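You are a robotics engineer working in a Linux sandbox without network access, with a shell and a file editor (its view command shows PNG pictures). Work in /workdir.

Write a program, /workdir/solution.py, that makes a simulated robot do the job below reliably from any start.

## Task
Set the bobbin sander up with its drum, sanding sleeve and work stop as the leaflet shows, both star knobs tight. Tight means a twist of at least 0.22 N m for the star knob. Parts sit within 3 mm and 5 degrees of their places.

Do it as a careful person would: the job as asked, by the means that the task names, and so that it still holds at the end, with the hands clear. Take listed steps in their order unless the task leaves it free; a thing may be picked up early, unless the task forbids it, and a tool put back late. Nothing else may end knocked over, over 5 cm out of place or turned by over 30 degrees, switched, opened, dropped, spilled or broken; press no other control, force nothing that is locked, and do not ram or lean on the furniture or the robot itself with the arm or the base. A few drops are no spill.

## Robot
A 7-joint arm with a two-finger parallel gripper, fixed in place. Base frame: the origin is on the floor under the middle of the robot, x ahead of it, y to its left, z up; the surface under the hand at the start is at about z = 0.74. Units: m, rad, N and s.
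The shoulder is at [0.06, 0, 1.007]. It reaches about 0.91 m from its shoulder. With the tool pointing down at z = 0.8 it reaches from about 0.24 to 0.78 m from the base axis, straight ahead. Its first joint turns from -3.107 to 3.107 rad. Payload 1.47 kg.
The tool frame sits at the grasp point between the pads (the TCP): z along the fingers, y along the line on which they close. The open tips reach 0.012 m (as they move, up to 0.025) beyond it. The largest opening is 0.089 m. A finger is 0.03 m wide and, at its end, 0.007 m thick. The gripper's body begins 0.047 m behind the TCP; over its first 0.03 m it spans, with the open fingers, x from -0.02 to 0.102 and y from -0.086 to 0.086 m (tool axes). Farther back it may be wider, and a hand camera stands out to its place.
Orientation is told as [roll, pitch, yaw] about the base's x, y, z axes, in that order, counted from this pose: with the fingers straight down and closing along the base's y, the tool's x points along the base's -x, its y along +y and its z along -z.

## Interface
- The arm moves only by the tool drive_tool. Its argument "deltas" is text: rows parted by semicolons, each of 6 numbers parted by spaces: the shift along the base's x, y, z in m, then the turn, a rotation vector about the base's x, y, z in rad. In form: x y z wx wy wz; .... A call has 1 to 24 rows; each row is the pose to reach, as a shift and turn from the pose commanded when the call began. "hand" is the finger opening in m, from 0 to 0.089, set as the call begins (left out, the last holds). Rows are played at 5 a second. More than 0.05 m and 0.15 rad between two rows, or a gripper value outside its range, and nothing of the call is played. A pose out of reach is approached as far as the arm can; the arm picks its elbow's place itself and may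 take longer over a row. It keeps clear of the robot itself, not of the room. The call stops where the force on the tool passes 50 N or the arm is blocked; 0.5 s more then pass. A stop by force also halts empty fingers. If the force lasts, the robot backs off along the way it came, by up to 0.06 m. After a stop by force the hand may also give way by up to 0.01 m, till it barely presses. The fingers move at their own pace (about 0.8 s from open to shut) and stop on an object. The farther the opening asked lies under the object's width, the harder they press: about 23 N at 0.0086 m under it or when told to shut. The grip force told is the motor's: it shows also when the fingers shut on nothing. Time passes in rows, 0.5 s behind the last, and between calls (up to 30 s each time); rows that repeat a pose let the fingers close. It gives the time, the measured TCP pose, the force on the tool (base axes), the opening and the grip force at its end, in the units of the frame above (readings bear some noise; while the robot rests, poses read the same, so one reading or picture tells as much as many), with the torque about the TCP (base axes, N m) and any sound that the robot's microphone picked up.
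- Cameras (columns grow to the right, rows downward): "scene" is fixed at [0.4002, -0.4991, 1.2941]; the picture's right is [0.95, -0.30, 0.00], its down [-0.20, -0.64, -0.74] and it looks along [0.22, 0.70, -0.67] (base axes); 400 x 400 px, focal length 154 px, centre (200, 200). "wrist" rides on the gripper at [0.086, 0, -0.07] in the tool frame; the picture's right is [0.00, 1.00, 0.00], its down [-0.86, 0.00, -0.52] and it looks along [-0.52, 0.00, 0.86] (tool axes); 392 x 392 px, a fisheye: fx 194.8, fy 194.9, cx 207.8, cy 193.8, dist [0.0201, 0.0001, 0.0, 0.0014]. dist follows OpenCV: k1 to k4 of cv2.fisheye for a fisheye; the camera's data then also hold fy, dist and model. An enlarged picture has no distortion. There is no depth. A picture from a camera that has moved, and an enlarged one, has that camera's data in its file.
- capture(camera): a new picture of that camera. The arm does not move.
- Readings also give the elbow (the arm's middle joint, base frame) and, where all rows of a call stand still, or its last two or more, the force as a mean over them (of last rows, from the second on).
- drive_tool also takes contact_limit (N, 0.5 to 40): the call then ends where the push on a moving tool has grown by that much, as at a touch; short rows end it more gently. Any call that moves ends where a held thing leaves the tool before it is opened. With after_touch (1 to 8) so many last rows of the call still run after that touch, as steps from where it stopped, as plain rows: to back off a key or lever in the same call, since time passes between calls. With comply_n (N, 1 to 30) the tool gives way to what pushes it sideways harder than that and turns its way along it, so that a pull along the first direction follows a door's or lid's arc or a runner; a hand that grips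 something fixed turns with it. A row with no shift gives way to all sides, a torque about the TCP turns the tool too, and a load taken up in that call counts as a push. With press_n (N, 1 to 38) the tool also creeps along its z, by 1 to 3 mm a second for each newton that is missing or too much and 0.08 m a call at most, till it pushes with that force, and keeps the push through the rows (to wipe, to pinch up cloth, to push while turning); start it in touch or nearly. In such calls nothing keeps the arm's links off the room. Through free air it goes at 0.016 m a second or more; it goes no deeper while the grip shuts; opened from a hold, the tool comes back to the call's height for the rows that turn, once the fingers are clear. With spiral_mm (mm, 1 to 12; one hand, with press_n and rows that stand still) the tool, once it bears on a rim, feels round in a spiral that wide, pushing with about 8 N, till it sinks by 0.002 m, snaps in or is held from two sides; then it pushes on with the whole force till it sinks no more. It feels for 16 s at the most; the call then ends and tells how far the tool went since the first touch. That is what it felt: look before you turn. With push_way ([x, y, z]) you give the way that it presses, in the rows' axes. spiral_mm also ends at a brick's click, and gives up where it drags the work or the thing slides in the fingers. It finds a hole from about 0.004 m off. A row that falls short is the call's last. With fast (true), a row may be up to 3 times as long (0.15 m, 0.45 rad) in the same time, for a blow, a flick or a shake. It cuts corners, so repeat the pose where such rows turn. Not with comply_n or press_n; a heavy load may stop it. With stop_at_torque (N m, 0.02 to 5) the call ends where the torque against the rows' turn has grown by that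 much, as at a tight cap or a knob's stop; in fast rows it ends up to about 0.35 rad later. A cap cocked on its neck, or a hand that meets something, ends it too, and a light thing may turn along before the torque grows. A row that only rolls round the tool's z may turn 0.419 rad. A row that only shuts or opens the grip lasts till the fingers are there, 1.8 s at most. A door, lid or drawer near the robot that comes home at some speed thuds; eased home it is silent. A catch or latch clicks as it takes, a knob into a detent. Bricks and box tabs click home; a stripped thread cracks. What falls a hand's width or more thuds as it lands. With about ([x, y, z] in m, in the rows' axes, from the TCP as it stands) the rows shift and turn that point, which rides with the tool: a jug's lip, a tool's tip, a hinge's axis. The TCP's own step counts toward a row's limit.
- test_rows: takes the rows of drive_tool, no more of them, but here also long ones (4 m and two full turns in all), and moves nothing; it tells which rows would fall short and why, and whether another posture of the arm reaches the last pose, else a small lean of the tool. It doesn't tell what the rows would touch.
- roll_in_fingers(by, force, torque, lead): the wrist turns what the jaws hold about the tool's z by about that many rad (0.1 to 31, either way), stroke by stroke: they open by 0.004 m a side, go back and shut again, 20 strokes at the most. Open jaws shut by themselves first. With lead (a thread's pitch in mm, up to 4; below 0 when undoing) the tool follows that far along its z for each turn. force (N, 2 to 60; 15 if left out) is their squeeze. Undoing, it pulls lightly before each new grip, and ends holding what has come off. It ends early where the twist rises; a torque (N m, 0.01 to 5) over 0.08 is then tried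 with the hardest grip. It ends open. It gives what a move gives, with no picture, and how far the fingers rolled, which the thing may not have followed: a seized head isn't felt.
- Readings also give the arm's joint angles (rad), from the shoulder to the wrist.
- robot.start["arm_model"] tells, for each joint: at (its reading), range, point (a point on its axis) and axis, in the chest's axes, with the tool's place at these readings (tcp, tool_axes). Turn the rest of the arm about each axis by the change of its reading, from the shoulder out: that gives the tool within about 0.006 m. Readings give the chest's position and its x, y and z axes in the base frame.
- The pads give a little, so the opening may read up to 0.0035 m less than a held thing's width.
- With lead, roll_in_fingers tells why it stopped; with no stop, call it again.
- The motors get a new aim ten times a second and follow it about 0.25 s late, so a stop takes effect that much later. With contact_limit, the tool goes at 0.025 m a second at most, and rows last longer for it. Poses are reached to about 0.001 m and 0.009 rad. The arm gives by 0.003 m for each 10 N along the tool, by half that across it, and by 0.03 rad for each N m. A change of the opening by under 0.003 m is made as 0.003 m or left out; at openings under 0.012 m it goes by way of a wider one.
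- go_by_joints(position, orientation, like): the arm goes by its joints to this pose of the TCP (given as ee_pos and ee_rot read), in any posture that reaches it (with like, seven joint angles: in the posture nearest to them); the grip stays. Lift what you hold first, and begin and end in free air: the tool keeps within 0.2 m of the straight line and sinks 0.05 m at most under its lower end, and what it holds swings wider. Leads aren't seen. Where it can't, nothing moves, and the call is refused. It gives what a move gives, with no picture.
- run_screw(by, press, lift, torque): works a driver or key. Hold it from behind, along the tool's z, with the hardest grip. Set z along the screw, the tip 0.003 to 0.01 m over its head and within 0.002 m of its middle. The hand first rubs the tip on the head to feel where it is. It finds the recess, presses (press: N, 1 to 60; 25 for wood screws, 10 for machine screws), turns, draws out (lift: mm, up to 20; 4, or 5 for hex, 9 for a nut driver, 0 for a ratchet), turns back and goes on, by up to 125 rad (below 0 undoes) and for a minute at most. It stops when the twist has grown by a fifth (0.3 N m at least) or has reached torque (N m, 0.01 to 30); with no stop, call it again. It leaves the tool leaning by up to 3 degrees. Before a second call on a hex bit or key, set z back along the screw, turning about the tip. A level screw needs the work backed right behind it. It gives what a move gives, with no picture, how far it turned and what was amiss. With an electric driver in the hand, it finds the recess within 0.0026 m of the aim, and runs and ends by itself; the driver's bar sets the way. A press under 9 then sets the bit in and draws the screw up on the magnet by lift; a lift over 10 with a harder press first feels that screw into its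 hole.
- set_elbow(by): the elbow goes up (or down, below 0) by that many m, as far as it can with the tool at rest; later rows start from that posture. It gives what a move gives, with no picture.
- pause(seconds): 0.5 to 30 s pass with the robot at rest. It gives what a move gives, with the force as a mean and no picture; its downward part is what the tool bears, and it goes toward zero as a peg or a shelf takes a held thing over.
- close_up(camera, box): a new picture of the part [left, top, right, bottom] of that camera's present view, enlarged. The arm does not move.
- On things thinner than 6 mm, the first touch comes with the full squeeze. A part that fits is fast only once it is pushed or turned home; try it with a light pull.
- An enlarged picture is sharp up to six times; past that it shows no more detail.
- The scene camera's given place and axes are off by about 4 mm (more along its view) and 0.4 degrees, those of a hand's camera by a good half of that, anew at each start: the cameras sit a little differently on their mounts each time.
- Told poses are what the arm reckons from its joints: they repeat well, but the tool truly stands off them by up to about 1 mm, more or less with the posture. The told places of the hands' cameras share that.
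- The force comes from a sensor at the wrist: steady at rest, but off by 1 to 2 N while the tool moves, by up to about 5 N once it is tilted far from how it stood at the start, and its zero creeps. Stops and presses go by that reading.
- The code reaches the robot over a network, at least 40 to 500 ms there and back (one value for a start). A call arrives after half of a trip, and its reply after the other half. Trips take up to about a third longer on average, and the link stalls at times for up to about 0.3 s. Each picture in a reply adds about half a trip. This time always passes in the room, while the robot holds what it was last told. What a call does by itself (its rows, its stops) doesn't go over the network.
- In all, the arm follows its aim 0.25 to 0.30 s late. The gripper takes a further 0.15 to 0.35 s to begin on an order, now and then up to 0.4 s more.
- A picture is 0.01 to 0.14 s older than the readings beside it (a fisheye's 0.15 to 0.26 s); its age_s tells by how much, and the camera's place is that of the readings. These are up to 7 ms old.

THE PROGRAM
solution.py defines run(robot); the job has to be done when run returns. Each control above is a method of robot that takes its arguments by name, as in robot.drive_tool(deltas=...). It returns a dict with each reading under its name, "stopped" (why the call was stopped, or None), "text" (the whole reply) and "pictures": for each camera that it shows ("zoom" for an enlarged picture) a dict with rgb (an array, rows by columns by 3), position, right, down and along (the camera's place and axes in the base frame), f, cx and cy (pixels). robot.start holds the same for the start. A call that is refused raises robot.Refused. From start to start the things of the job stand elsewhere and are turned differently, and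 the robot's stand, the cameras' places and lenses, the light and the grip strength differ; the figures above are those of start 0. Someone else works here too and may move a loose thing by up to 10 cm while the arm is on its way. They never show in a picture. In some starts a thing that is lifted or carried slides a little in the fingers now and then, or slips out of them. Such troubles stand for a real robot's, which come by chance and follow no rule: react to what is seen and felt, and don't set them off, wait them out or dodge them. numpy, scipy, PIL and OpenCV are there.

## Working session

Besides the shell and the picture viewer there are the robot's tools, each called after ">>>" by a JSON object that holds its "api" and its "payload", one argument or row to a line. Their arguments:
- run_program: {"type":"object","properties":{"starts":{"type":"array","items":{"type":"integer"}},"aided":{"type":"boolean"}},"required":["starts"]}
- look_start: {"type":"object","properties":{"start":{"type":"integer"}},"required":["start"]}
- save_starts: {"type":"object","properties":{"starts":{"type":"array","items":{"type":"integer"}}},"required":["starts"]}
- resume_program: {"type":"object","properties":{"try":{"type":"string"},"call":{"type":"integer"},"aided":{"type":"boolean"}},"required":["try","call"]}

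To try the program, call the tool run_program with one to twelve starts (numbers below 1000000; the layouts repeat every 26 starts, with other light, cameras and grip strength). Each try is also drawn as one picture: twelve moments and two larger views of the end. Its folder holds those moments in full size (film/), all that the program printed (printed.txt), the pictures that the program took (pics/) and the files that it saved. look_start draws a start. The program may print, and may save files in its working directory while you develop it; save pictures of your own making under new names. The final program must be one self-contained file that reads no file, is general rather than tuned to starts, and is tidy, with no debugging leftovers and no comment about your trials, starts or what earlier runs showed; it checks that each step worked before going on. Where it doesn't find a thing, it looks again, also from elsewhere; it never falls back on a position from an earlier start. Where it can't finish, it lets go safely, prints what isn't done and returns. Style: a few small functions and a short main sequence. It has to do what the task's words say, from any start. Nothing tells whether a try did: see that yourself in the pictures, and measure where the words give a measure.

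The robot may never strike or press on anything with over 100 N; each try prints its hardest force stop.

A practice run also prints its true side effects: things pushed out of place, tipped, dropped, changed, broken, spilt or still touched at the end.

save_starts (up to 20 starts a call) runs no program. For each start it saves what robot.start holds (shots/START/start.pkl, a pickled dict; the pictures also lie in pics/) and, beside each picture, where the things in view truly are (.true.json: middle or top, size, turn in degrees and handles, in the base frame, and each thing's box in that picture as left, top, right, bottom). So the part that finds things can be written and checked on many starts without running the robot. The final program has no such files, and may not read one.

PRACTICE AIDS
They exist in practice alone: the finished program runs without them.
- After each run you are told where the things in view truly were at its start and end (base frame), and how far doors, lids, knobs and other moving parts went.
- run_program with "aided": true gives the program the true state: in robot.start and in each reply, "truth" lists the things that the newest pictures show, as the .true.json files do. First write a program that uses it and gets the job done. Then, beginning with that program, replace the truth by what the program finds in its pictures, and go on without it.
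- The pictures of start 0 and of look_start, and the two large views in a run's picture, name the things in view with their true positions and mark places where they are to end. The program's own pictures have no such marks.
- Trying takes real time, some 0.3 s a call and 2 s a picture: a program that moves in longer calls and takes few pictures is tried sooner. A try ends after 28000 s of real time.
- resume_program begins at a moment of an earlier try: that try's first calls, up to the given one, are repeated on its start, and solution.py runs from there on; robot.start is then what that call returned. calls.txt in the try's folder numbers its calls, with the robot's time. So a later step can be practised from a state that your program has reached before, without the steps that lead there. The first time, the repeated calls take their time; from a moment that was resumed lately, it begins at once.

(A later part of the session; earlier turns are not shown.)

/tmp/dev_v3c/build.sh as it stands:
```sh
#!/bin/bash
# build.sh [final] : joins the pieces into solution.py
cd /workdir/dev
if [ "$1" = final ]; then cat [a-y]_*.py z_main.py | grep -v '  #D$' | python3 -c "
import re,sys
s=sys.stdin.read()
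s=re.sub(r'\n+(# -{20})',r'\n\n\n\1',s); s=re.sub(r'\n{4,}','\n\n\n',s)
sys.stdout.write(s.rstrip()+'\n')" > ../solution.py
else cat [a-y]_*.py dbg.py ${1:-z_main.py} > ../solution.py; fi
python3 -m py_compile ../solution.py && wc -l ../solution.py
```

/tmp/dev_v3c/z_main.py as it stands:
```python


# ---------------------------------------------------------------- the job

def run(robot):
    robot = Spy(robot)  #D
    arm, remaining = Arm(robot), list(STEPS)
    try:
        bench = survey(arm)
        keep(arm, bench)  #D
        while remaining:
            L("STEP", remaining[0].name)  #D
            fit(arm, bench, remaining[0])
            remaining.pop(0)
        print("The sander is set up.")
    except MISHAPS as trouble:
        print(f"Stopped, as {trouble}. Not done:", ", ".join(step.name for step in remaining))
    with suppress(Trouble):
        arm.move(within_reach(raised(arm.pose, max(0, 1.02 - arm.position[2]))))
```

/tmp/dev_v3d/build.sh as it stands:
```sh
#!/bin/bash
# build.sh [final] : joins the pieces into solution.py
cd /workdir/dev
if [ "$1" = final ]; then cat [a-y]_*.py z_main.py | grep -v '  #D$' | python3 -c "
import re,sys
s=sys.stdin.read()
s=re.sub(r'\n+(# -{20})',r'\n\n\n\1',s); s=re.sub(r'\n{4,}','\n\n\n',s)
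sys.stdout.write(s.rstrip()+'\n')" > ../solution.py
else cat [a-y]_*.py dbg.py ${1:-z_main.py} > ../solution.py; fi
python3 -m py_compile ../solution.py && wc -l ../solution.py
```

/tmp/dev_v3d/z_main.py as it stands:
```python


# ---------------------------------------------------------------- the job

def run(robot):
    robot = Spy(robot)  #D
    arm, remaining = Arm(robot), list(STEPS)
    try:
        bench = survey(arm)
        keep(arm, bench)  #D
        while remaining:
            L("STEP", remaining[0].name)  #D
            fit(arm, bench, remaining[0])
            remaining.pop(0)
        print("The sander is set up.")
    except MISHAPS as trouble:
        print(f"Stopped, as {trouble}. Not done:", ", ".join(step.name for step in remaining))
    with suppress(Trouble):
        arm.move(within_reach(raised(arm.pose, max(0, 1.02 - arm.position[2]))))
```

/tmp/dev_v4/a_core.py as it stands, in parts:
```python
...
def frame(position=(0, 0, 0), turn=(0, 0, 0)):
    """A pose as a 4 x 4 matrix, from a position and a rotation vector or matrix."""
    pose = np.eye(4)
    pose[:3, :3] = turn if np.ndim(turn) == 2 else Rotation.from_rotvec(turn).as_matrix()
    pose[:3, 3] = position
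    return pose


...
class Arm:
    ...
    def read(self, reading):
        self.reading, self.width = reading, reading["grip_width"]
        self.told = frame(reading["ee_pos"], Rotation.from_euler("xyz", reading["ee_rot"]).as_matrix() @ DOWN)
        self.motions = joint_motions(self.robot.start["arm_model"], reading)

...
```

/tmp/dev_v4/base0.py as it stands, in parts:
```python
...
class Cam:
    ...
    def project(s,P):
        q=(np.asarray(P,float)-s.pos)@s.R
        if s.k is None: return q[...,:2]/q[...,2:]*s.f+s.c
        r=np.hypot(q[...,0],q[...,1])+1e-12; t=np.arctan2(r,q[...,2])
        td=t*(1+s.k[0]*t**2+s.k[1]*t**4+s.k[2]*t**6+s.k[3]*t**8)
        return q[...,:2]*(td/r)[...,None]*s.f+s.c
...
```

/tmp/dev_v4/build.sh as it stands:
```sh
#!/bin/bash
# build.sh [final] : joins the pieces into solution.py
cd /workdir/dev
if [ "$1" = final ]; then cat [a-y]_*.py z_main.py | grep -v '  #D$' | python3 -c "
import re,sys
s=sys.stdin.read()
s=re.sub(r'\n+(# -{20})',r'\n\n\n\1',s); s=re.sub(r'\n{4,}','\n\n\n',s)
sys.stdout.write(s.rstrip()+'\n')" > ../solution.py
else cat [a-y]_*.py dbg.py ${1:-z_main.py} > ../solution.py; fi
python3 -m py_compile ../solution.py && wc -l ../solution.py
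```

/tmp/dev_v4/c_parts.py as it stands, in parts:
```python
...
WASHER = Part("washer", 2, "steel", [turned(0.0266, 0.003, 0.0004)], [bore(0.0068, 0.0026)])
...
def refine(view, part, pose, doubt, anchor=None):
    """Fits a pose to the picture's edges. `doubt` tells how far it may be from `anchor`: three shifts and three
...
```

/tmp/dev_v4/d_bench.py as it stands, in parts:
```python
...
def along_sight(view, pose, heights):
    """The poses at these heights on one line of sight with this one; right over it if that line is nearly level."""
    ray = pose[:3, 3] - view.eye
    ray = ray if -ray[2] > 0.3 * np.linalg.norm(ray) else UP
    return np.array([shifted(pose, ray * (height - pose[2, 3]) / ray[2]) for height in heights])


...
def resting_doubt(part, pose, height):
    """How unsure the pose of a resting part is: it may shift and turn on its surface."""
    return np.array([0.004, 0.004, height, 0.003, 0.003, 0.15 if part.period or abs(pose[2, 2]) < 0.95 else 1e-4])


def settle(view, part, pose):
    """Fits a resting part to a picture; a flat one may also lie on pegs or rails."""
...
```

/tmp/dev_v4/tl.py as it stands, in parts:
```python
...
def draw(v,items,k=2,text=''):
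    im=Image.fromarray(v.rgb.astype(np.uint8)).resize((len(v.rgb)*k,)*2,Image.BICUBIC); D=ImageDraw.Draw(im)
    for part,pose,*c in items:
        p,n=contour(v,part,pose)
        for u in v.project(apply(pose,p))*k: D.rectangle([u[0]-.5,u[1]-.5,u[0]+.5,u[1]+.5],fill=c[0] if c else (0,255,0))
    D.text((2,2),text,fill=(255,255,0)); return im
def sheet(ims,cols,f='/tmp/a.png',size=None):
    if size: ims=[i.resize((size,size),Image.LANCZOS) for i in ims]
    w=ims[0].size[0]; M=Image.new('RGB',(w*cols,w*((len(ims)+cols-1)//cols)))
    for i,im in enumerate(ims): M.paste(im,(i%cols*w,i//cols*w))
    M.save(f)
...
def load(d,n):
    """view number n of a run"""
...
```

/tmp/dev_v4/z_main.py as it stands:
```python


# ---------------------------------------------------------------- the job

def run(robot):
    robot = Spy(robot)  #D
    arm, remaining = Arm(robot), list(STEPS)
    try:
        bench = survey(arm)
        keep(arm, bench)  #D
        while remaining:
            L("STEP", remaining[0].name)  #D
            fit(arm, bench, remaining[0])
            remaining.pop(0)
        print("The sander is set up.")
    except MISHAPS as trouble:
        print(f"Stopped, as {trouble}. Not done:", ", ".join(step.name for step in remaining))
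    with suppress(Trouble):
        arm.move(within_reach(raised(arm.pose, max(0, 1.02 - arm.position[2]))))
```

>>> {"api": "run_program", "payload": {
  "starts": [56,57,58,59,60,61,62,63,64,65,66,67]
}}

```text
start 56: the program ran to its end; ended at 955 s after 468 calls; force stops 0; side effects: none; picture: runs/064_start56/film.png
truly, at the start (base frame, m): drum washer middle [0.55, 0.322, 0.765], turned -114.0 degrees; throat ring middle [0.62, 0.242, 0.766], turned -114.0 degrees; rubber drum middle [0.491, -0.248, 0.785], turned -89.0 degrees; sanding sleeve middle [0.372, -0.453, 0.785], turned -53.0 degrees; drum washer middle [0.514, 0.242, 0.765], turned -114.0 degrees; work stop middle [0.661, -0.258, 0.751], turned 13.0 degrees; star knob middle [0.343, -0.3, 0.753], turned 113.0 degrees; star knob middle [0.594, -0.502, 0.753], turned -176.0 degrees
truly, at the end (base frame, m): drum washer middle [0.414, 0.187, 0.743], turned -110.0 degrees; throat ring middle [0.62, 0.242, 0.766], turned -114.0 degrees; rubber drum middle [0.491, -0.248, 0.785], turned -89.0 degrees; sanding sleeve middle [0.372, -0.453, 0.785], turned -53.0 degrees; drum washer middle [0.514, 0.242, 0.765], turned -114.0 degrees; work stop middle [0.661, -0.258, 0.751], turned 13.0 degrees; star knob middle [0.343, -0.3, 0.753], turned 113.0 degrees; star knob middle [0.594, -0.502, 0.753], turned -176.0 degrees; parts board middle [0.582, 0.259, 0.753], turned -114.0 degrees
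Trying again, as the washer is not seen in the fingers.
Setting down was cut short, as the washer slipped out of the fingers.
Trying again, as the washer is not seen between the fingers.
Trying again, as the washer is not seen between the fingers.
Trying again, as the washer is not seen between the fingers.
Trying again, as the washer had to be drawn clear.
Trying again, as the washer is not seen between the fingers.
Trying again, as the washer is not seen between the fingers.
Trying again, as the washer is not seen between the fingers.
Trying again, as the washer had to be drawn clear.
Trying again, as the washer is not seen between the fingers.
Trying again, as the washer is not seen between the fingers.
Trying again, as the washer is not seen between the fingers.
Trying again, as the washer had to be drawn clear.
Trying again, as the washer is not seen between the fingers.
Trying again, as the washer is not seen between the fingers.
Trying again, as the washer is not seen between the fingers.
Trying again, as the washer had to be drawn clear.
Trying again, as the washer is not seen between the fingers.
Trying again, as the washer is not seen between the fingers.
Trying again, as the washer is not seen between the fingers.
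Stopped, as the lower washer could not be fitted. Not done: lower washer, throat ring, rubber drum, sanding sleeve, upper washer, spindle's star knob, work stop, stud's star knob

start 57: the program ran to its end; ended at 1251 s after 406 calls; force stops 0; side effects: none; picture: runs/064_start57/film.png
truly, at the start (base frame, m): drum washer middle [0.559, 0.409, 0.765], turned -104.0 degrees; throat ring middle [0.643, 0.343, 0.766], turned -104.0 degrees; rubber drum middle [0.45, -0.333, 0.785], turned 119.0 degrees; sanding sleeve middle [0.836, -0.247, 0.785], turned 67.0 degrees; drum washer middle [0.538, 0.323, 0.765], turned -104.0 degrees; work stop middle [0.567, -0.131, 0.751], turned -112.0 degrees; star knob middle [0.635, -0.33, 0.753], turned 126.0 degrees; star knob middle [0.44, -0.212, 0.753], turned -13.0 degrees
truly, at the end (base frame, m): drum washer middle [0.605, 0.06, 0.849], turned -123.0 degrees; throat ring middle [0.605, 0.06, 0.762], turned -149.0 degrees; sanding sleeve middle [0.605, 0.061, 0.801], turned 108.0 degrees; work stop middle [0.606, 0.161, 0.777], turned -90.0 degrees; star knob middle [0.605, 0.06, 0.865], turned 153.0 degrees; star knob middle [0.567, 0.16, 0.801], turned 12.0 degrees; parts board middle [0.601, 0.353, 0.753], turned -104.0 degrees; leaflet middle [0.892, 0.164, 0.873], turned -93.0 degrees
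The sander is set up.

start 58: the program ran to its end; ended at 1371 s after 465 calls; force stops 0; side effects: none; picture: runs/064_start58/film.png
truly, at the start (base frame, m): drum washer middle [0.258, 0.61, 0.765], turned -30.0 degrees; throat ring middle [0.345, 0.671, 0.766], turned -30.0 degrees; rubber drum middle [0.704, 0.164, 0.785], turned 116.0 degrees; sanding sleeve middle [0.783, 0.25, 0.785], turned 48.0 degrees; drum washer middle [0.334, 0.565, 0.765], turned -30.0 degrees; work stop middle [0.611, 0.296, 0.751], turned -50.0 degrees; star knob middle [0.729, 0.09, 0.753], turned 153.0 degrees; star knob middle [0.484, 0.146, 0.753], turned 18.0 degrees
truly, at the end (base frame, m): drum washer middle [0.491, 0.435, 0.849], turned -58.0 degrees; throat ring middle [0.492, 0.435, 0.762], turned -15.0 degrees; sanding sleeve middle [0.492, 0.435, 0.801], turned 79.0 degrees; work stop middle [0.42, 0.506, 0.777], turned -45.0 degrees; star knob middle [0.491, 0.435, 0.865], turned 137.0 degrees; star knob middle [0.394, 0.479, 0.801], turned 59.0 degrees; parts board middle [0.324, 0.635, 0.753], turned -30.0 degrees; leaflet middle [0.708, 0.625, 0.873], turned -46.0 degrees
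Trying again, as the work stop has slid too far in the fingers.
The sander is set up.

start 59: the program ran to its end; ended at 1064 s after 394 calls; force stops 0; side effects: none; picture: runs/064_start59/film.png
truly, at the start (base frame, m): drum washer middle [0.577, 0.403, 0.765], turned -65.0 degrees; throat ring middle [0.684, 0.404, 0.766], turned -65.0 degrees; rubber drum middle [0.596, -0.152, 0.785], turned -95.0 degrees; sanding sleeve middle [0.488, -0.298, 0.785], turned 107.0 degrees; drum washer middle [0.614, 0.323, 0.765], turned -65.0 degrees; work stop middle [0.447, -0.11, 0.751], turned 136.0 degrees; star knob middle [0.691, -0.223, 0.753], turned -161.0 degrees; star knob middle [0.288, -0.181, 0.753], turned 106.0 degrees
truly, at the end (base frame, m): drum washer middle [0.555, 0.11, 0.849], turned -105.0 degrees; throat ring middle [0.555, 0.111, 0.762], turned -95.0 degrees; sanding sleeve middle [0.555, 0.11, 0.801], turned 161.0 degrees; work stop middle [0.555, 0.211, 0.777], turned 90.0 degrees; star knob middle [0.555, 0.11, 0.865], turned -129.0 degrees; star knob middle [0.517, 0.21, 0.801], turned 132.0 degrees; parts board middle [0.645, 0.386, 0.753], turned -65.0 degrees; leaflet middle [0.831, 0.048, 0.873], turned -93.0 degrees
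The sander is set up.

start 60: the program ran to its end; ended at 1065 s after 404 calls; force stops 0; side effects: none; picture: runs/064_start60/film.png
truly, at the start (base frame, m): drum washer middle [0.5, 0.276, 0.765], turned -82.0 degrees; throat ring middle [0.602, 0.245, 0.766], turned -82.0 degrees; rubber drum middle [0.557, -0.431, 0.785], turned 165.0 degrees; sanding sleeve middle [0.413, -0.077, 0.785], turned -109.0 degrees; drum washer middle [0.512, 0.189, 0.765], turned -82.0 degrees; work stop middle [0.5, -0.247, 0.751], turned -100.0 degrees; star knob middle [0.517, -0.326, 0.753], turned 109.0 degrees; parts board middle [0.56, 0.239, 0.753], turned -82.0 degrees
truly, at the end (base frame, m): throat ring middle [0.605, -0.04, 0.762], turned -122.0 degrees; sanding sleeve middle [0.606, -0.04, 0.801], turned -100.0 degrees; drum washer middle [0.605, -0.04, 0.849], turned -124.0 degrees; work stop middle [0.605, 0.06, 0.777], turned -90.0 degrees; star knob middle [0.567, 0.06, 0.801], turned 111.0 degrees; star knob middle [0.605, -0.04, 0.865], turned 154.0 degrees; parts board middle [0.56, 0.239, 0.753], turned -82.0 degrees; leaflet middle [0.868, 0.03, 0.873], turned -107.0 degrees
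The sander is set up.

start 61: the program ran to its end; ended at 1100 s after 434 calls; force stops 0; side effects: none; picture: runs/064_start61/film.png
truly, at the start (base frame, m): drum washer middle [0.422, 0.42, 0.765], turned -111.0 degrees; throat ring middle [0.497, 0.344, 0.766], turned -111.0 degrees; rubber drum middle [0.412, -0.108, 0.785], turned 93.0 degrees; sanding sleeve middle [0.682, -0.099, 0.785], turned 153.0 degrees; drum washer middle [0.39, 0.338, 0.765], turned -111.0 degrees; work stop middle [0.544, -0.09, 0.751], turned 77.0 degrees; star knob middle [0.582, -0.171, 0.753], turned -9.0 degrees; star knob middle [0.362, 0.071, 0.753], turned -122.0 degrees
truly, at the end (base frame, m): drum washer middle [0.555, 0.11, 0.849], turned -163.0 degrees; throat ring middle [0.555, 0.111, 0.762], turned -123.0 degrees; sanding sleeve middle [0.555, 0.11, 0.801], turned 173.0 degrees; work stop middle [0.554, 0.211, 0.777], turned 90.0 degrees; star knob middle [0.555, 0.11, 0.865], turned 52.0 degrees; star knob middle [0.517, 0.21, 0.801], turned -108.0 degrees; parts board middle [0.457, 0.36, 0.753], turned -111.0 degrees; leaflet middle [0.776, 0.187, 0.873], turned -94.0 degrees
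The sander is set up.

start 62: the program ran to its end; ended at 1267 s after 427 calls; force stops 0; side effects: none; picture: runs/064_start62/film.png
truly, at the start (base frame, m): drum washer middle [0.048, 0.662, 0.765], turned -39.0 degrees; throat ring middle [0.143, 0.71, 0.766], turned -39.0 degrees; rubber drum middle [0.322, 0.198, 0.785], turned -121.0 degrees; sanding sleeve middle [0.631, 0.413, 0.785], turned -40.0 degrees; drum washer middle [0.117, 0.607, 0.765], turned -39.0 degrees; work stop middle [0.262, 0.334, 0.751], turned -127.0 degrees; star knob middle [0.463, 0.237, 0.753], turned 164.0 degrees; star knob middle [0.76, 0.461, 0.753], turned -45.0 degrees
truly, at the end (base frame, m): drum washer middle [0.385, 0.541, 0.849], turned -72.0 degrees; throat ring middle [0.385, 0.541, 0.762], turned -75.0 degrees; sanding sleeve middle [0.385, 0.541, 0.801], turned -34.0 degrees; work stop middle [0.315, 0.613, 0.777], turned 135.0 degrees; star knob middle [0.385, 0.541, 0.865], turned 155.0 degrees; star knob middle [0.288, 0.585, 0.801], turned 0.0 degrees; parts board middle [0.117, 0.677, 0.753], turned -39.0 degrees; leaflet middle [0.513, 0.804, 0.873], turned -56.0 degrees
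Trying again, as the stud's star knob needs another hold.
The sander is set up.

start 63: the program ran to its end; ended at 1026 s after 375 calls; force stops 0; side effects: none; picture: runs/064_start63/film.png
truly, at the start (base frame, m): drum washer middle [0.583, 0.538, 0.765], turned -113.0 degrees; throat ring middle [0.654, 0.459, 0.766], turned -113.0 degrees; rubber drum middle [0.716, -0.052, 0.785], turned 76.0 degrees; sanding sleeve middle [0.6, -0.26, 0.785], turned 13.0 degrees; drum washer middle [0.548, 0.457, 0.765], turned -113.0 degrees; work stop middle [0.423, -0.166, 0.751], turned -138.0 degrees; star knob middle [0.546, 0.036, 0.753], turned 161.0 degrees; star knob middle [0.325, 0.036, 0.753], turned -75.0 degrees
truly, at the end (base frame, m): drum washer middle [0.555, 0.21, 0.849], turned -124.0 degrees; throat ring middle [0.555, 0.21, 0.762], turned -151.0 degrees; sanding sleeve middle [0.555, 0.21, 0.801], turned 63.0 degrees; work stop middle [0.555, 0.311, 0.777], turned -90.0 degrees; star knob middle [0.555, 0.21, 0.865], turned -131.0 degrees; star knob middle [0.517, 0.31, 0.801], turned -33.0 degrees; parts board middle [0.615, 0.476, 0.753], turned -113.0 degrees; leaflet middle [0.855, 0.255, 0.873], turned -89.0 degrees
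The sander is set up.

start 64: the program ran to its end; ended at 1056 s after 398 calls; force stops 0; side effects: none; picture: runs/064_start64/film.png
truly, at the start (base frame, m): drum washer middle [0.595, 0.404, 0.765], turned -89.0 degrees; throat ring middle [0.693, 0.361, 0.766], turned -89.0 degrees; rubber drum middle [0.587, -0.12, 0.785], turned 179.0 degrees; sanding sleeve middle [0.533, -0.252, 0.785], turned -104.0 degrees; drum washer middle [0.596, 0.316, 0.765], turned -89.0 degrees; work stop middle [0.368, -0.192, 0.751], turned 132.0 degrees; star knob middle [0.41, -0.343, 0.753], turned -77.0 degrees; star knob middle [0.716, -0.231, 0.753], turned -149.0 degrees
truly, at the end (base frame, m): drum washer middle [0.605, 0.06, 0.849], turned -111.0 degrees; throat ring middle [0.604, 0.06, 0.762], turned -161.0 degrees; sanding sleeve middle [0.605, 0.06, 0.801], turned -74.0 degrees; work stop middle [0.605, 0.161, 0.777], turned 90.0 degrees; star knob middle [0.567, 0.16, 0.801], turned -46.0 degrees; star knob middle [0.605, 0.06, 0.865], turned -155.0 degrees; parts board middle [0.65, 0.361, 0.753], turned -89.0 degrees; leaflet middle [0.889, 0.076, 0.873], turned -80.0 degrees
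The sander is set up.

start 65: the program ran to its end; ended at 1128 s after 416 calls; force stops 0; side effects: none; picture: runs/064_start65/film.png
truly, at the start (base frame, m): drum washer middle [0.522, 0.401, 0.765], turned -59.0 degrees; throat ring middle [0.627, 0.413, 0.766], turned -59.0 degrees; rubber drum middle [0.727, -0.236, 0.785], turned 34.0 degrees; sanding sleeve middle [0.275, -0.207, 0.785], turned -146.0 degrees; drum washer middle [0.567, 0.326, 0.765], turned -59.0 degrees; work stop middle [0.439, -0.129, 0.751], turned 171.0 degrees; star knob middle [0.514, -0.283, 0.753], turned 108.0 degrees; star knob middle [0.564, -0.092, 0.753], turned -142.0 degrees
truly, at the end (base frame, m): drum washer middle [0.555, 0.11, 0.849], turned -100.0 degrees; throat ring middle [0.555, 0.11, 0.762], turned -101.0 degrees; sanding sleeve middle [0.555, 0.11, 0.801], turned -82.0 degrees; work stop middle [0.554, 0.21, 0.777], turned -90.0 degrees; star knob middle [0.517, 0.21, 0.801], turned 132.0 degrees; star knob middle [0.555, 0.11, 0.865], turned -132.0 degrees; parts board middle [0.591, 0.391, 0.753], turned -59.0 degrees; leaflet middle [0.824, 0.151, 0.873], turned -91.0 degrees
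The sander is set up.

start 66: the program ran to its end; ended at 1211 s after 447 calls; force stops 0; side effects: none; picture: runs/064_start66/film.png
truly, at the start (base frame, m): drum washer middle [0.447, 0.309, 0.765], turned -62.0 degrees; throat ring middle [0.554, 0.315, 0.766], turned -62.0 degrees; rubber drum middle [0.487, -0.21, 0.785], turned 77.0 degrees; sanding sleeve middle [0.765, -0.288, 0.785], turned -62.0 degrees; drum washer middle [0.488, 0.231, 0.765], turned -62.0 degrees; work stop middle [0.648, -0.162, 0.751], turned 86.0 degrees; star knob middle [0.459, -0.054, 0.753], turned -96.0 degrees; star knob middle [0.345, -0.222, 0.753], turned -84.0 degrees; parts board middle [0.516, 0.296, 0.753], turned -62.0 degrees
truly, at the end (base frame, m): drum washer middle [0.605, 0.011, 0.849], turned -84.0 degrees; throat ring middle [0.604, 0.011, 0.762], turned -112.0 degrees; sanding sleeve middle [0.605, 0.01, 0.801], turned -41.0 degrees; work stop middle [0.604, 0.111, 0.777], turned 90.0 degrees; star knob middle [0.605, 0.01, 0.865], turned -139.0 degrees; star knob middle [0.567, 0.11, 0.801], turned -45.0 degrees; parts board middle [0.516, 0.296, 0.753], turned -62.0 degrees; leaflet middle [0.866, 0.102, 0.873], turned -98.0 degrees
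Trying again, as the work stop had to be drawn clear.
The sander is set up.

start 67: the program ran to its end; ended at 1178 s after 463 calls; force stops 0; side effects: none; picture: runs/064_start67/film.png
truly, at the start (base frame, m): drum washer middle [0.136, 0.648, 0.765], turned -45.0 degrees; throat ring middle [0.236, 0.684, 0.766], turned -45.0 degrees; rubber drum middle [0.474, 0.168, 0.785], turned -70.0 degrees; sanding sleeve middle [0.657, 0.221, 0.785], turned -95.0 degrees; drum washer middle [0.198, 0.585, 0.765], turned -45.0 degrees; work stop middle [0.618, 0.393, 0.751], turned -137.0 degrees; star knob middle [0.51, 0.349, 0.753], turned 110.0 degrees; star knob middle [0.752, 0.157, 0.753], turned -137.0 degrees
truly, at the end (base frame, m): drum washer middle [0.456, 0.541, 0.849], turned -86.0 degrees; throat ring middle [0.456, 0.541, 0.762], turned -79.0 degrees; sanding sleeve middle [0.457, 0.542, 0.801], turned -68.0 degrees; work stop middle [0.385, 0.612, 0.777], turned -45.0 degrees; star knob middle [0.456, 0.541, 0.865], turned 15.0 degrees; star knob middle [0.359, 0.585, 0.801], turned -71.0 degrees; parts board middle [0.206, 0.655, 0.753], turned -45.0 degrees; leaflet middle [0.605, 0.732, 0.873], turned -32.0 degrees
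Trying again, as the arm stopped on its way: it fell short.
Trying again, as the arm stopped on its way: it fell short.
The sander is set up.
```

```bash
cd /workdir; ls runs/064_start56/pics | sed -n '1,60p' | grep png | tr '\n' ' '; python3 - <<'E'
from PIL import Image,ImageDraw
import glob,os
fs=sorted(glob.glob('/workdir/runs/064_start56/pics/*.png'),key=lambda f:int(os.path.basename(f).split('_')[0]))[11:35]
M=Image.new('RGB',(6*260,4*260))
for i,f in enumerate(fs):
    im=Image.open(f).convert('RGB').resize((260,260),Image.LANCZOS); ImageDraw.Draw(im).text((2,2),os.path.basename(f),fill=(255,0,0)); M.paste(im,(i%6*260,i//6*260))
M.save('/tmp/a.png')
E
```

```text
000_scene.png 000_wrist.png 003_wrist.png 008_wrist.png 013_wrist.png 017_wrist.png 021_wrist.png 025_wrist.png 029_wrist.png 034_wrist.png 039_wrist.png 044_wrist.png 049_wrist.png 050_zoom.png 057_wrist.png 058_zoom.png 067_wrist.png 068_zoom.png 073_wrist.png 074_zoom.png 084_wrist.png 085_zoom.png 086_zoom.png 090_wrist.png 091_zoom.png 096_wrist.png 097_zoom.png 103_wrist.png 104_zoom.png 109_wrist.png 
```

View /tmp/a.png

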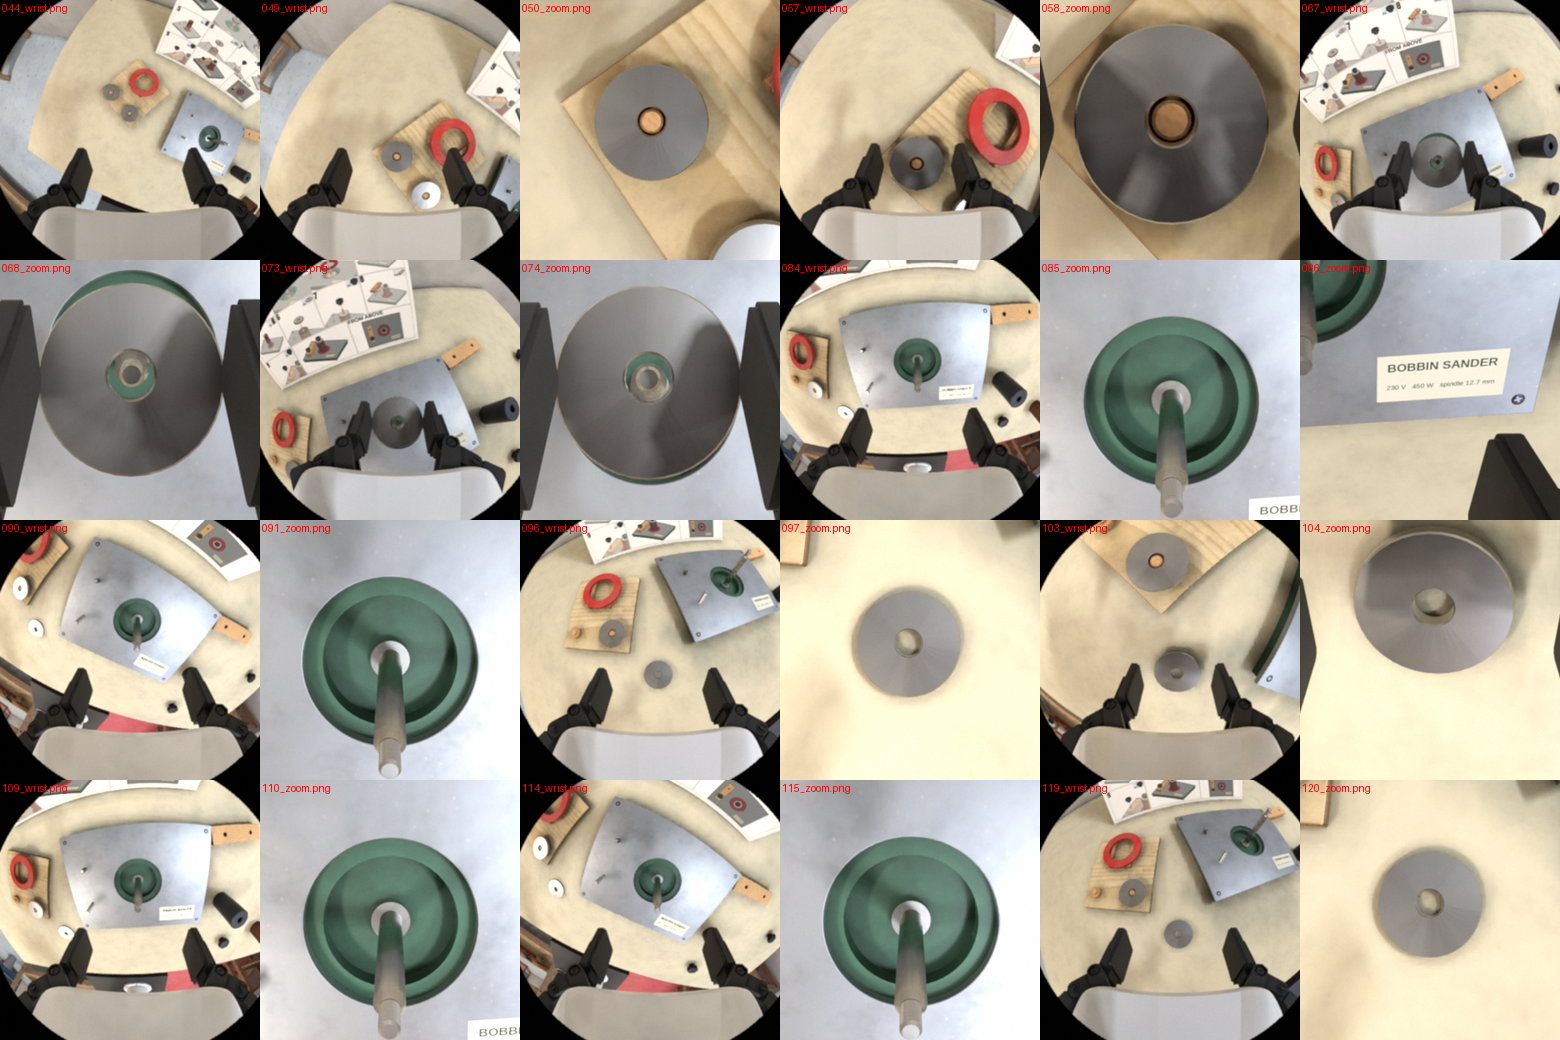

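```bash
cd /workdir; sed 's/list(STEPS)/list(STEPS[:2])/' dev/z_main.py > dev/ex17.py; dev/build.sh ex17.py; cat runs/064_start56/pics/003_wrist.json; cat runs/064_start57/pics/003_wrist.json
```

```text
1692 ../solution.py
{"position": [0.5067, 0.1631, 1.1945], "right": [0.3398, -0.9405, 0.0035], "down": [-0.923, -0.3327, 0.1934], "along": [-0.1807, -0.069, -0.9811], "f": 194.8, "cx": 207.8, "cy": 193.8, "fy": 194.9, "dist": [0.0201, 0.0001, 0.0, 0.0014], "model": "fisheye", "age_s": 0.222}cat: runs/064_start57/pics/003_wrist.json: No such file or directory
```

>>> {"api": "run_program", "payload": {
  "starts": [56],
  "aided": true
}}

```text
start 56: the program ran to its end; ended at 773 s after 429 calls; force stops 0; side effects: none; picture: runs/065_start56/film.png
truly, at the start (base frame, m): drum washer middle [0.55, 0.322, 0.765], turned -114.0 degrees; throat ring middle [0.62, 0.242, 0.766], turned -114.0 degrees; rubber drum middle [0.491, -0.248, 0.785], turned -89.0 degrees; sanding sleeve middle [0.372, -0.453, 0.785], turned -53.0 degrees; drum washer middle [0.514, 0.242, 0.765], turned -114.0 degrees; work stop middle [0.661, -0.258, 0.751], turned 13.0 degrees; star knob middle [0.343, -0.3, 0.753], turned 113.0 degrees; star knob middle [0.594, -0.502, 0.753], turned -176.0 degrees
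truly, at the end (base frame, m): drum washer middle [0.555, -0.04, 0.753], turned 166.0 degrees; throat ring middle [0.555, -0.04, 0.762], turned -144.0 degrees; rubber drum middle [0.491, -0.248, 0.785], turned -89.0 degrees; sanding sleeve middle [0.372, -0.453, 0.785], turned -53.0 degrees; drum washer middle [0.41, 0.184, 0.743], turned -118.0 degrees; work stop middle [0.661, -0.258, 0.751], turned 13.0 degrees; star knob middle [0.343, -0.3, 0.753], turned 113.0 degrees; star knob middle [0.594, -0.502, 0.753], turned -176.0 degrees; leaflet middle [0.837, 0.044, 0.873], turned -91.0 degrees; parts board middle [0.58, 0.281, 0.753], turned -123.0 degrees
Trying again, as the washer slipped out of the fingers.
Trying again, as the washer is not seen between the fingers.
Trying again, as the washer is not seen between the fingers.
Trying again, as the washer is not seen between the fingers.
Trying again, as the washer had to be drawn clear.
Trying again, as the washer is not seen between the fingers.
Trying again, as the washer is not seen between the fingers.
Trying again, as the washer is not seen between the fingers.
Trying again, as the washer had to be drawn clear.
Trying again, as the washer is not seen between the fingers.
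Trying again, as the washer is not seen between the fingers.
The sander is set up.
```

```bash
cd /workdir; grep -n "^S \|hold \|held\|TROUBLE\|DROP\|close \|between\|unseen\|STEP\|drag\|fall\|line_up\|spot washer" runs/065_start56/log.txt | cut -c1-220 | sed -n 1,70p; grep -h "^S " runs/06[012]*/log.txt | awk '!s[$0]++' | cut -c1-150 | head -12
```

```text
49:    spot washer [0.5101 0.2521 0.7508] 1.0 0.95 0.95
50:    spot washer [0.5488 0.3425 0.7429] 1.0 0.74 0.81
58:    spot washer [0.476  0.0798 0.769 ] 1.0 0.52 0.07
59:    spot washer [ 0.5086 -0.0965  0.769 ] 1.0 0.52 0.26
65:    spot washer [0.513  0.2415 0.767 ] 1.0 0.77 0.7
66:    spot washer [0.5491 0.3211 0.7633] 1.0 0.66 0.73
67:S [ 0.5543 -0.0409  0.766 ] -0.08926013999039924 errors [-0.   0.3 -1.1 -0.2  0.4  1.3  0.3  1.4  2.2  0.1 -0.3 -3.9  1.5] board [0.581  0.2591]
68:STEP lower washer
69:    hold washer 0.0 [0.5101 0.4895 0.7861 0.0341 0.7    0.    ] (0.068,) 0.345
77:    spot washer [0.5142 0.2404 0.766 ] 1.0 0.79 0.73
78:    spot washer [0.5501 0.3218 0.7619] 1.0 0.66 0.52
80:    close washer @42 [0.5135 0.2397 0.765 ] q=0.71 tilt=[0. 0.] | true [0.514, 0.242, 0.765] tilt 0 yaw -114.0 err=[-0.5 -2.3  0. ]
81:    hold washer 0.0 [ 0.5097  0.486   0.7841  0.0376  0.6999 -0.0001] (0.068,) 0.345
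88:    between washer @48 [0.5133 0.2399 0.765 ] q=0.92 tilt=[0. 0.] | true [0.514, 0.242, 0.765] tilt 0 yaw -114.0 err=[-0.7 -2.1  0. ]
92:  #52 drive {'contact_limit': 10, 'n': 20} t=92.7 p=[0.4906, 0.2202, 0.8102] r=[-0.014, 0.585, -2.65] F=[-0.3, -0.4, 0.2] T=[0.04, -0.02, 0.02] w=0.0427 g=0.1 J=[2.2, -0.7, -1.9, 2.4, -1.9, 0.5, 1.3] stopped in row 2:
93:TROUBLE the washer slipped out of the fingers
112:    spot washer [0.4803 0.1854 0.7427] 1.0 0.79 1.0
113:    spot washer [ 0.471  -0.1083  0.769 ] 1.0 0.51 0.29
121:    spot washer [0.4799 0.185  0.7418] 1.0 0.82 1.0
122:    hold washer NONE
127:    spot washer [0.4828 0.181  0.7443] 1.0 0.69 0.79
128:    spot washer [0.5494 0.3255 0.7576] 1.0 0.66 0.65
130:    close washer @72 [0.4822 0.1814 0.743 ] q=0.75 tilt=[ 0. -0.] | true [0.483, 0.183, 0.743] tilt 0 yaw -113.0 err=[-0.8 -1.6  0. ]
131:    hold washer 3.0 [ 0.4574  0.4035  0.7681  0.469   0.7001 -0.0002] (0.068,) 0.378
138:    between washer @78 [0.4825 0.1825 0.743 ] q=0.06 tilt=[ 0. -0.] | true [0.41, 0.184, 0.743] tilt 0 yaw -118.0 err=[72.5 -1.5  0. ]
139:TROUBLE the washer is not seen between the fingers
159:    spot washer [ 0.471  -0.1083  0.769 ] 1.0 0.53 0.3
167:    spot washer [0.4049 0.1877 0.7428] 1.0 0.58 0.7
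168:    hold washer 3.0 [ 0.3912  0.5026  0.7679 -0.8516  0.7001  0.0001] (0.068,) 0.405
174:    spot washer [0.4092 0.1831 0.7444] 1.0 0.77 0.83
175:    spot washer [0.5525 0.3242 0.7601] 1.0 0.67 0.83
177:    close washer @99 [0.4118 0.1829 0.7672] q=0.72 tilt=[27.6  6.6] | true [0.41, 0.184, 0.743] tilt 0 yaw -118.0 err=[ 1.8 -1.1 24.2]
178:    hold washer 0.0 [ 0.4028  0.4742  0.7854 -0.1033  0.1883 -0.0876] (0.068,) 0.368
185:    between washer @105 [0.4049 0.1809 0.7556] q=0.03 tilt=[27.7  6.1] | true [0.41, 0.184, 0.743] tilt 0 yaw -118.0 err=[-5.1 -3.1 12.6]
186:TROUBLE the washer is not seen between the fingers
203:    spot washer [ 0.4713 -0.1081  0.769 ] 1.0 0.54 0.31
210:    spot washer [0.4048 0.1877 0.7427] 1.0 0.64 0.59
211:    hold washer 3.0 [ 0.391   0.5028  0.7679 -0.8518  0.7001  0.0001] (0.068,) 0.405
217:    spot washer [0.409  0.1832 0.7439] 1.0 0.77 0.85
218:    spot washer [0.5533 0.3247 0.7588] 1.0 0.68 0.81
220:    close washer @124 [0.4118 0.183  0.7671] q=0.73 tilt=[27.5  6.7] | true [0.41, 0.184, 0.743] tilt 0 yaw -118.0 err=[ 1.8 -1.  24.1]
221:    hold washer 0.0 [ 0.4031  0.4772  0.7853 -0.3731  0.1883  0.0876] (0.068,) 0.354
229:    between washer @131 [0.4045 0.1811 0.7556] q=0.03 tilt=[27.4  7.2] | true [0.41, 0.184, 0.743] tilt 0 yaw -118.0 err=[-5.5 -2.9 12.6]
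230:TROUBLE the washer is not seen between the fingers
248:    spot washer [ 0.4709 -0.1083  0.769 ] 1.0 0.51 0.33
255:    spot washer [0.4046 0.1877 0.7427] 1.0 0.63 0.64
256:    hold washer 3.0 [ 0.391   0.5032  0.7678 -0.8522  0.7001  0.0001] (0.068,) 0.405
262:    spot washer [0.4093 0.1833 0.7443] 1.0 0.77 0.82
263:    spot washer [0.5525 0.3245 0.7605] 1.0 0.64 0.82
265:    close washer @150 [0.4092 0.185  0.743 ] q=0.27 tilt=[ 0. -0.] | true [0.41, 0.184, 0.743] tilt 0 yaw -118.0 err=[-0.8  1.   0. ]
266:    hold washer 3.0 [0.5878 0.5809 0.7856 0.4663 0.7    0.    ] (0.068,) 0.256
274:    spot washer [0.5508 0.3204 0.7645] 1.0 0.93 0.8
276:    close washer @154 [0.5508 0.3202 0.765 ] q=0.80 tilt=[0. 0.] | true [0.55, 0.322, 0.765] tilt 0 yaw -114.0 err=[ 0.8 -1.8  0. ]
277:    drag [ 0.5826  0.5784  0.7969 -0.0548  0.7     0.    ] [0.0078 0.029  0.    ]
285:TROUBLE the washer had to be drawn clear
304:    spot washer [ 0.4715 -0.1081  0.769 ] 1.0 0.52 0.3
314:    spot washer [0.4045 0.1877 0.7427] 1.0 0.64 0.6
315:    hold washer 3.0 [ 0.3908  0.5032  0.7678 -0.8522  0.7001  0.0001] (0.068,) 0.405
321:    spot washer [0.4091 0.1834 0.7438] 1.0 0.78 0.84
322:    spot washer [0.5626 0.3539 0.7572] 1.0 0.68 0.85
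324:    close washer @183 [0.4117 0.1831 0.7672] q=0.72 tilt=[27.5  6. ] | true [0.41, 0.184, 0.743] tilt 0 yaw -118.0 err=[ 1.7 -0.9 24.2]
325:    hold washer 0.0 [ 0.4027  0.4743  0.7854 -0.1226  0.1915 -0.0871] (0.068,) 0.369
332:    between washer @189 [0.4048 0.181  0.7555] q=0.03 tilt=[27.7  5.4] | true [0.41, 0.184, 0.743] tilt 0 yaw -118.0 err=[-5.2 -3.  12.5]
333:TROUBLE the washer is not seen between the fingers
351:    spot washer [ 0.4711 -0.1085  0.769 ] 1.0 0.51 0.32
358:    spot washer [0.4043 0.188  0.7427] 1.0 0.67 0.57
359:    hold washer 3.0 [ 0.3908  0.5041  0.7679 -0.8531  0.7001  0.0001] (0.068,) 0.405
366:    spot washer [0.4093 0.1829 0.7445] 1.0 0.76 0.86
367:    spot washer [0.5634 0.3547 0.756 ] 1.0 0.68 0.85
369:    close washer @209 [0.4118 0.183  0.7676] q=0.74 tilt=[27.9  6.8] | true [0.41, 0.184, 0.743] tilt 0 yaw -118.0 err=[ 1.8 -1.  24.6]
S [0.6051 0.0121 0.766 ] 0.048678291914507996 errors [ 0.   1.1  1.  -0.2 -0.5 -0.3 -0.1 -1.6  3.9  1.1  1.  -1.7 -0.5] board [0.5388 0.2749]
S [0.6051 0.0121 0.766 ] 0.048678291914507996 errors [ 0.   1.1  1.  -0.2 -0.5 -0.3 -0.1 -1.6  3.9  1.1  1.  -1.7 -0.5] board [0.5399 0.2704]
S [0.6054 0.01   0.766 ] -0.07374377692405826 errors [-0.   0.2 -0.4  0.3  0.3 -0.5  0.   1.6 -0.3 -0.2 -2.5  1.7  1.3] board [0.4808 0.2746]
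S [0.4908 0.4354 0.766 ] 45.04311405492967 errors [-0.   0.4  1.  -0.   0.7 -0.1 -0.1 -0.6  3.4  6.7  1.9 -1.9 -2.9] board [0.3222 0.6342]
S [0.4908 0.4354 0.766 ] 45.04311405492967 errors [-0.   0.4  1.  -0.   0.7 -0.1 -0.1 -0.6  3.4  6.7  1.9 -1.9 -2.9] board [0.3223 0.6343]
S [0.5545 0.1111 0.766 ] 0.10152184608045174 errors [ 0.  -0.4  0.9  1.1  0.6 -0.2 -0.2  0.2  3.   1.9  0.8  1.8 -4.4] board [0.4539 0.3625]
S [0.5545 0.1111 0.766 ] 0.10152184608045174 errors [ 0.  -0.4  0.9  1.1  0.6 -0.2 -0.2  0.2  3.   1.9  0.8  1.8 -4.4] board [0.4557 0.3603]
S [0.3855 0.541  0.766 ] 44.987806391534555 errors [ 0.  -0.7  0.6  0.8  0.6 -0.8  0.2  2.7 -0.4 -0.5  3.5 -6.9  0.1] board None
S [0.3855 0.541  0.766 ] 44.987806391534555 errors [ 0.  -0.7  0.6  0.8  0.6 -0.8  0.2  2.7 -0.4 -0.5  3.5 -6.9  0.1] board [0.1158 0.6765]
S [0.5547 0.2116 0.766 ] 0.10399946334117927 errors [ 0.   1.5  2.5 -2.2 -0.4  0.1  0.1  1.7 -0.6 -0.   2.9 -7.  -2.2] board [0.6155 0.485 ]
S [0.5547 0.2116 0.766 ] 0.10399946334117927 errors [ 0.   1.5  2.5 -2.2 -0.4  0.1  0.1  1.7 -0.6 -0.   2.9 -7.  -2.2] board [0.6136 0.4768]
S [0.604  0.0623 0.766 ] 0.17912650097833727 errors [ 0.1  0.4  3.  -0.   0.2  0.6  0.1  0.8  0.3 -3.5  1.1 -2.4  0.9] board [0.6477 0.3626]
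```

```bash
cd /workdir; cat > /tmp/w56.py <<'E'
exec(open('/workdir/dev/tl.py').read())
np.set_printoptions(precision=4,suppress=True)
r='065_start56'; ims=[]
for n,guess in ((99,(0.4092,0.1831,0.7444)),(150,(0.4093,0.1833,0.7443)),(72,(0.4828,0.181,0.7443))):
    v=load(r,n); pose=frame(guess)
    p1,q1=settle(v,WASHER,pose); lv,q2=refine(v,WASHER,along_sight(v,p1,[0.743])[0],resting_doubt(WASHER,p1,0.002))
    print(n,v.rgb.shape,p1[:3,3],q1,lv[:3,3],q2)
    q=pickle.load(open(glob.glob(f'/workdir/runs/{r}/note{n:03d}_*.pkl')[0],'rb'))
    u=v.project(np.array(guess))*4; b=420
    for items in ([],[(WASHER,lv,(0,255,0)),(WASHER,q['pose'],(255,0,0))]):
        ims.append(draw(v,items,k=4).crop((int(u[0])-b,int(u[1])-b,int(u[0])+b,int(u[1])+b)))
sheet([ims[i] for i in (0,2,4,1,3,5)],3,size=560)
E
python3 /tmp/w56.py
```

```text
99 (392, 392, 3) [0.4094 0.1843 0.7511] 0.3771037459373474 [0.4091 0.1848 0.7466] 0.2889587879180908
150 (392, 392, 3) [0.4096 0.1846 0.7511] 0.4089124798774719 [0.4094 0.1851 0.7466] 0.3055571913719177
72 (392, 392, 3) [0.4819 0.1812 0.7402] 0.7503523826599121 [0.4819 0.1812 0.7406] 0.754004955291748
```

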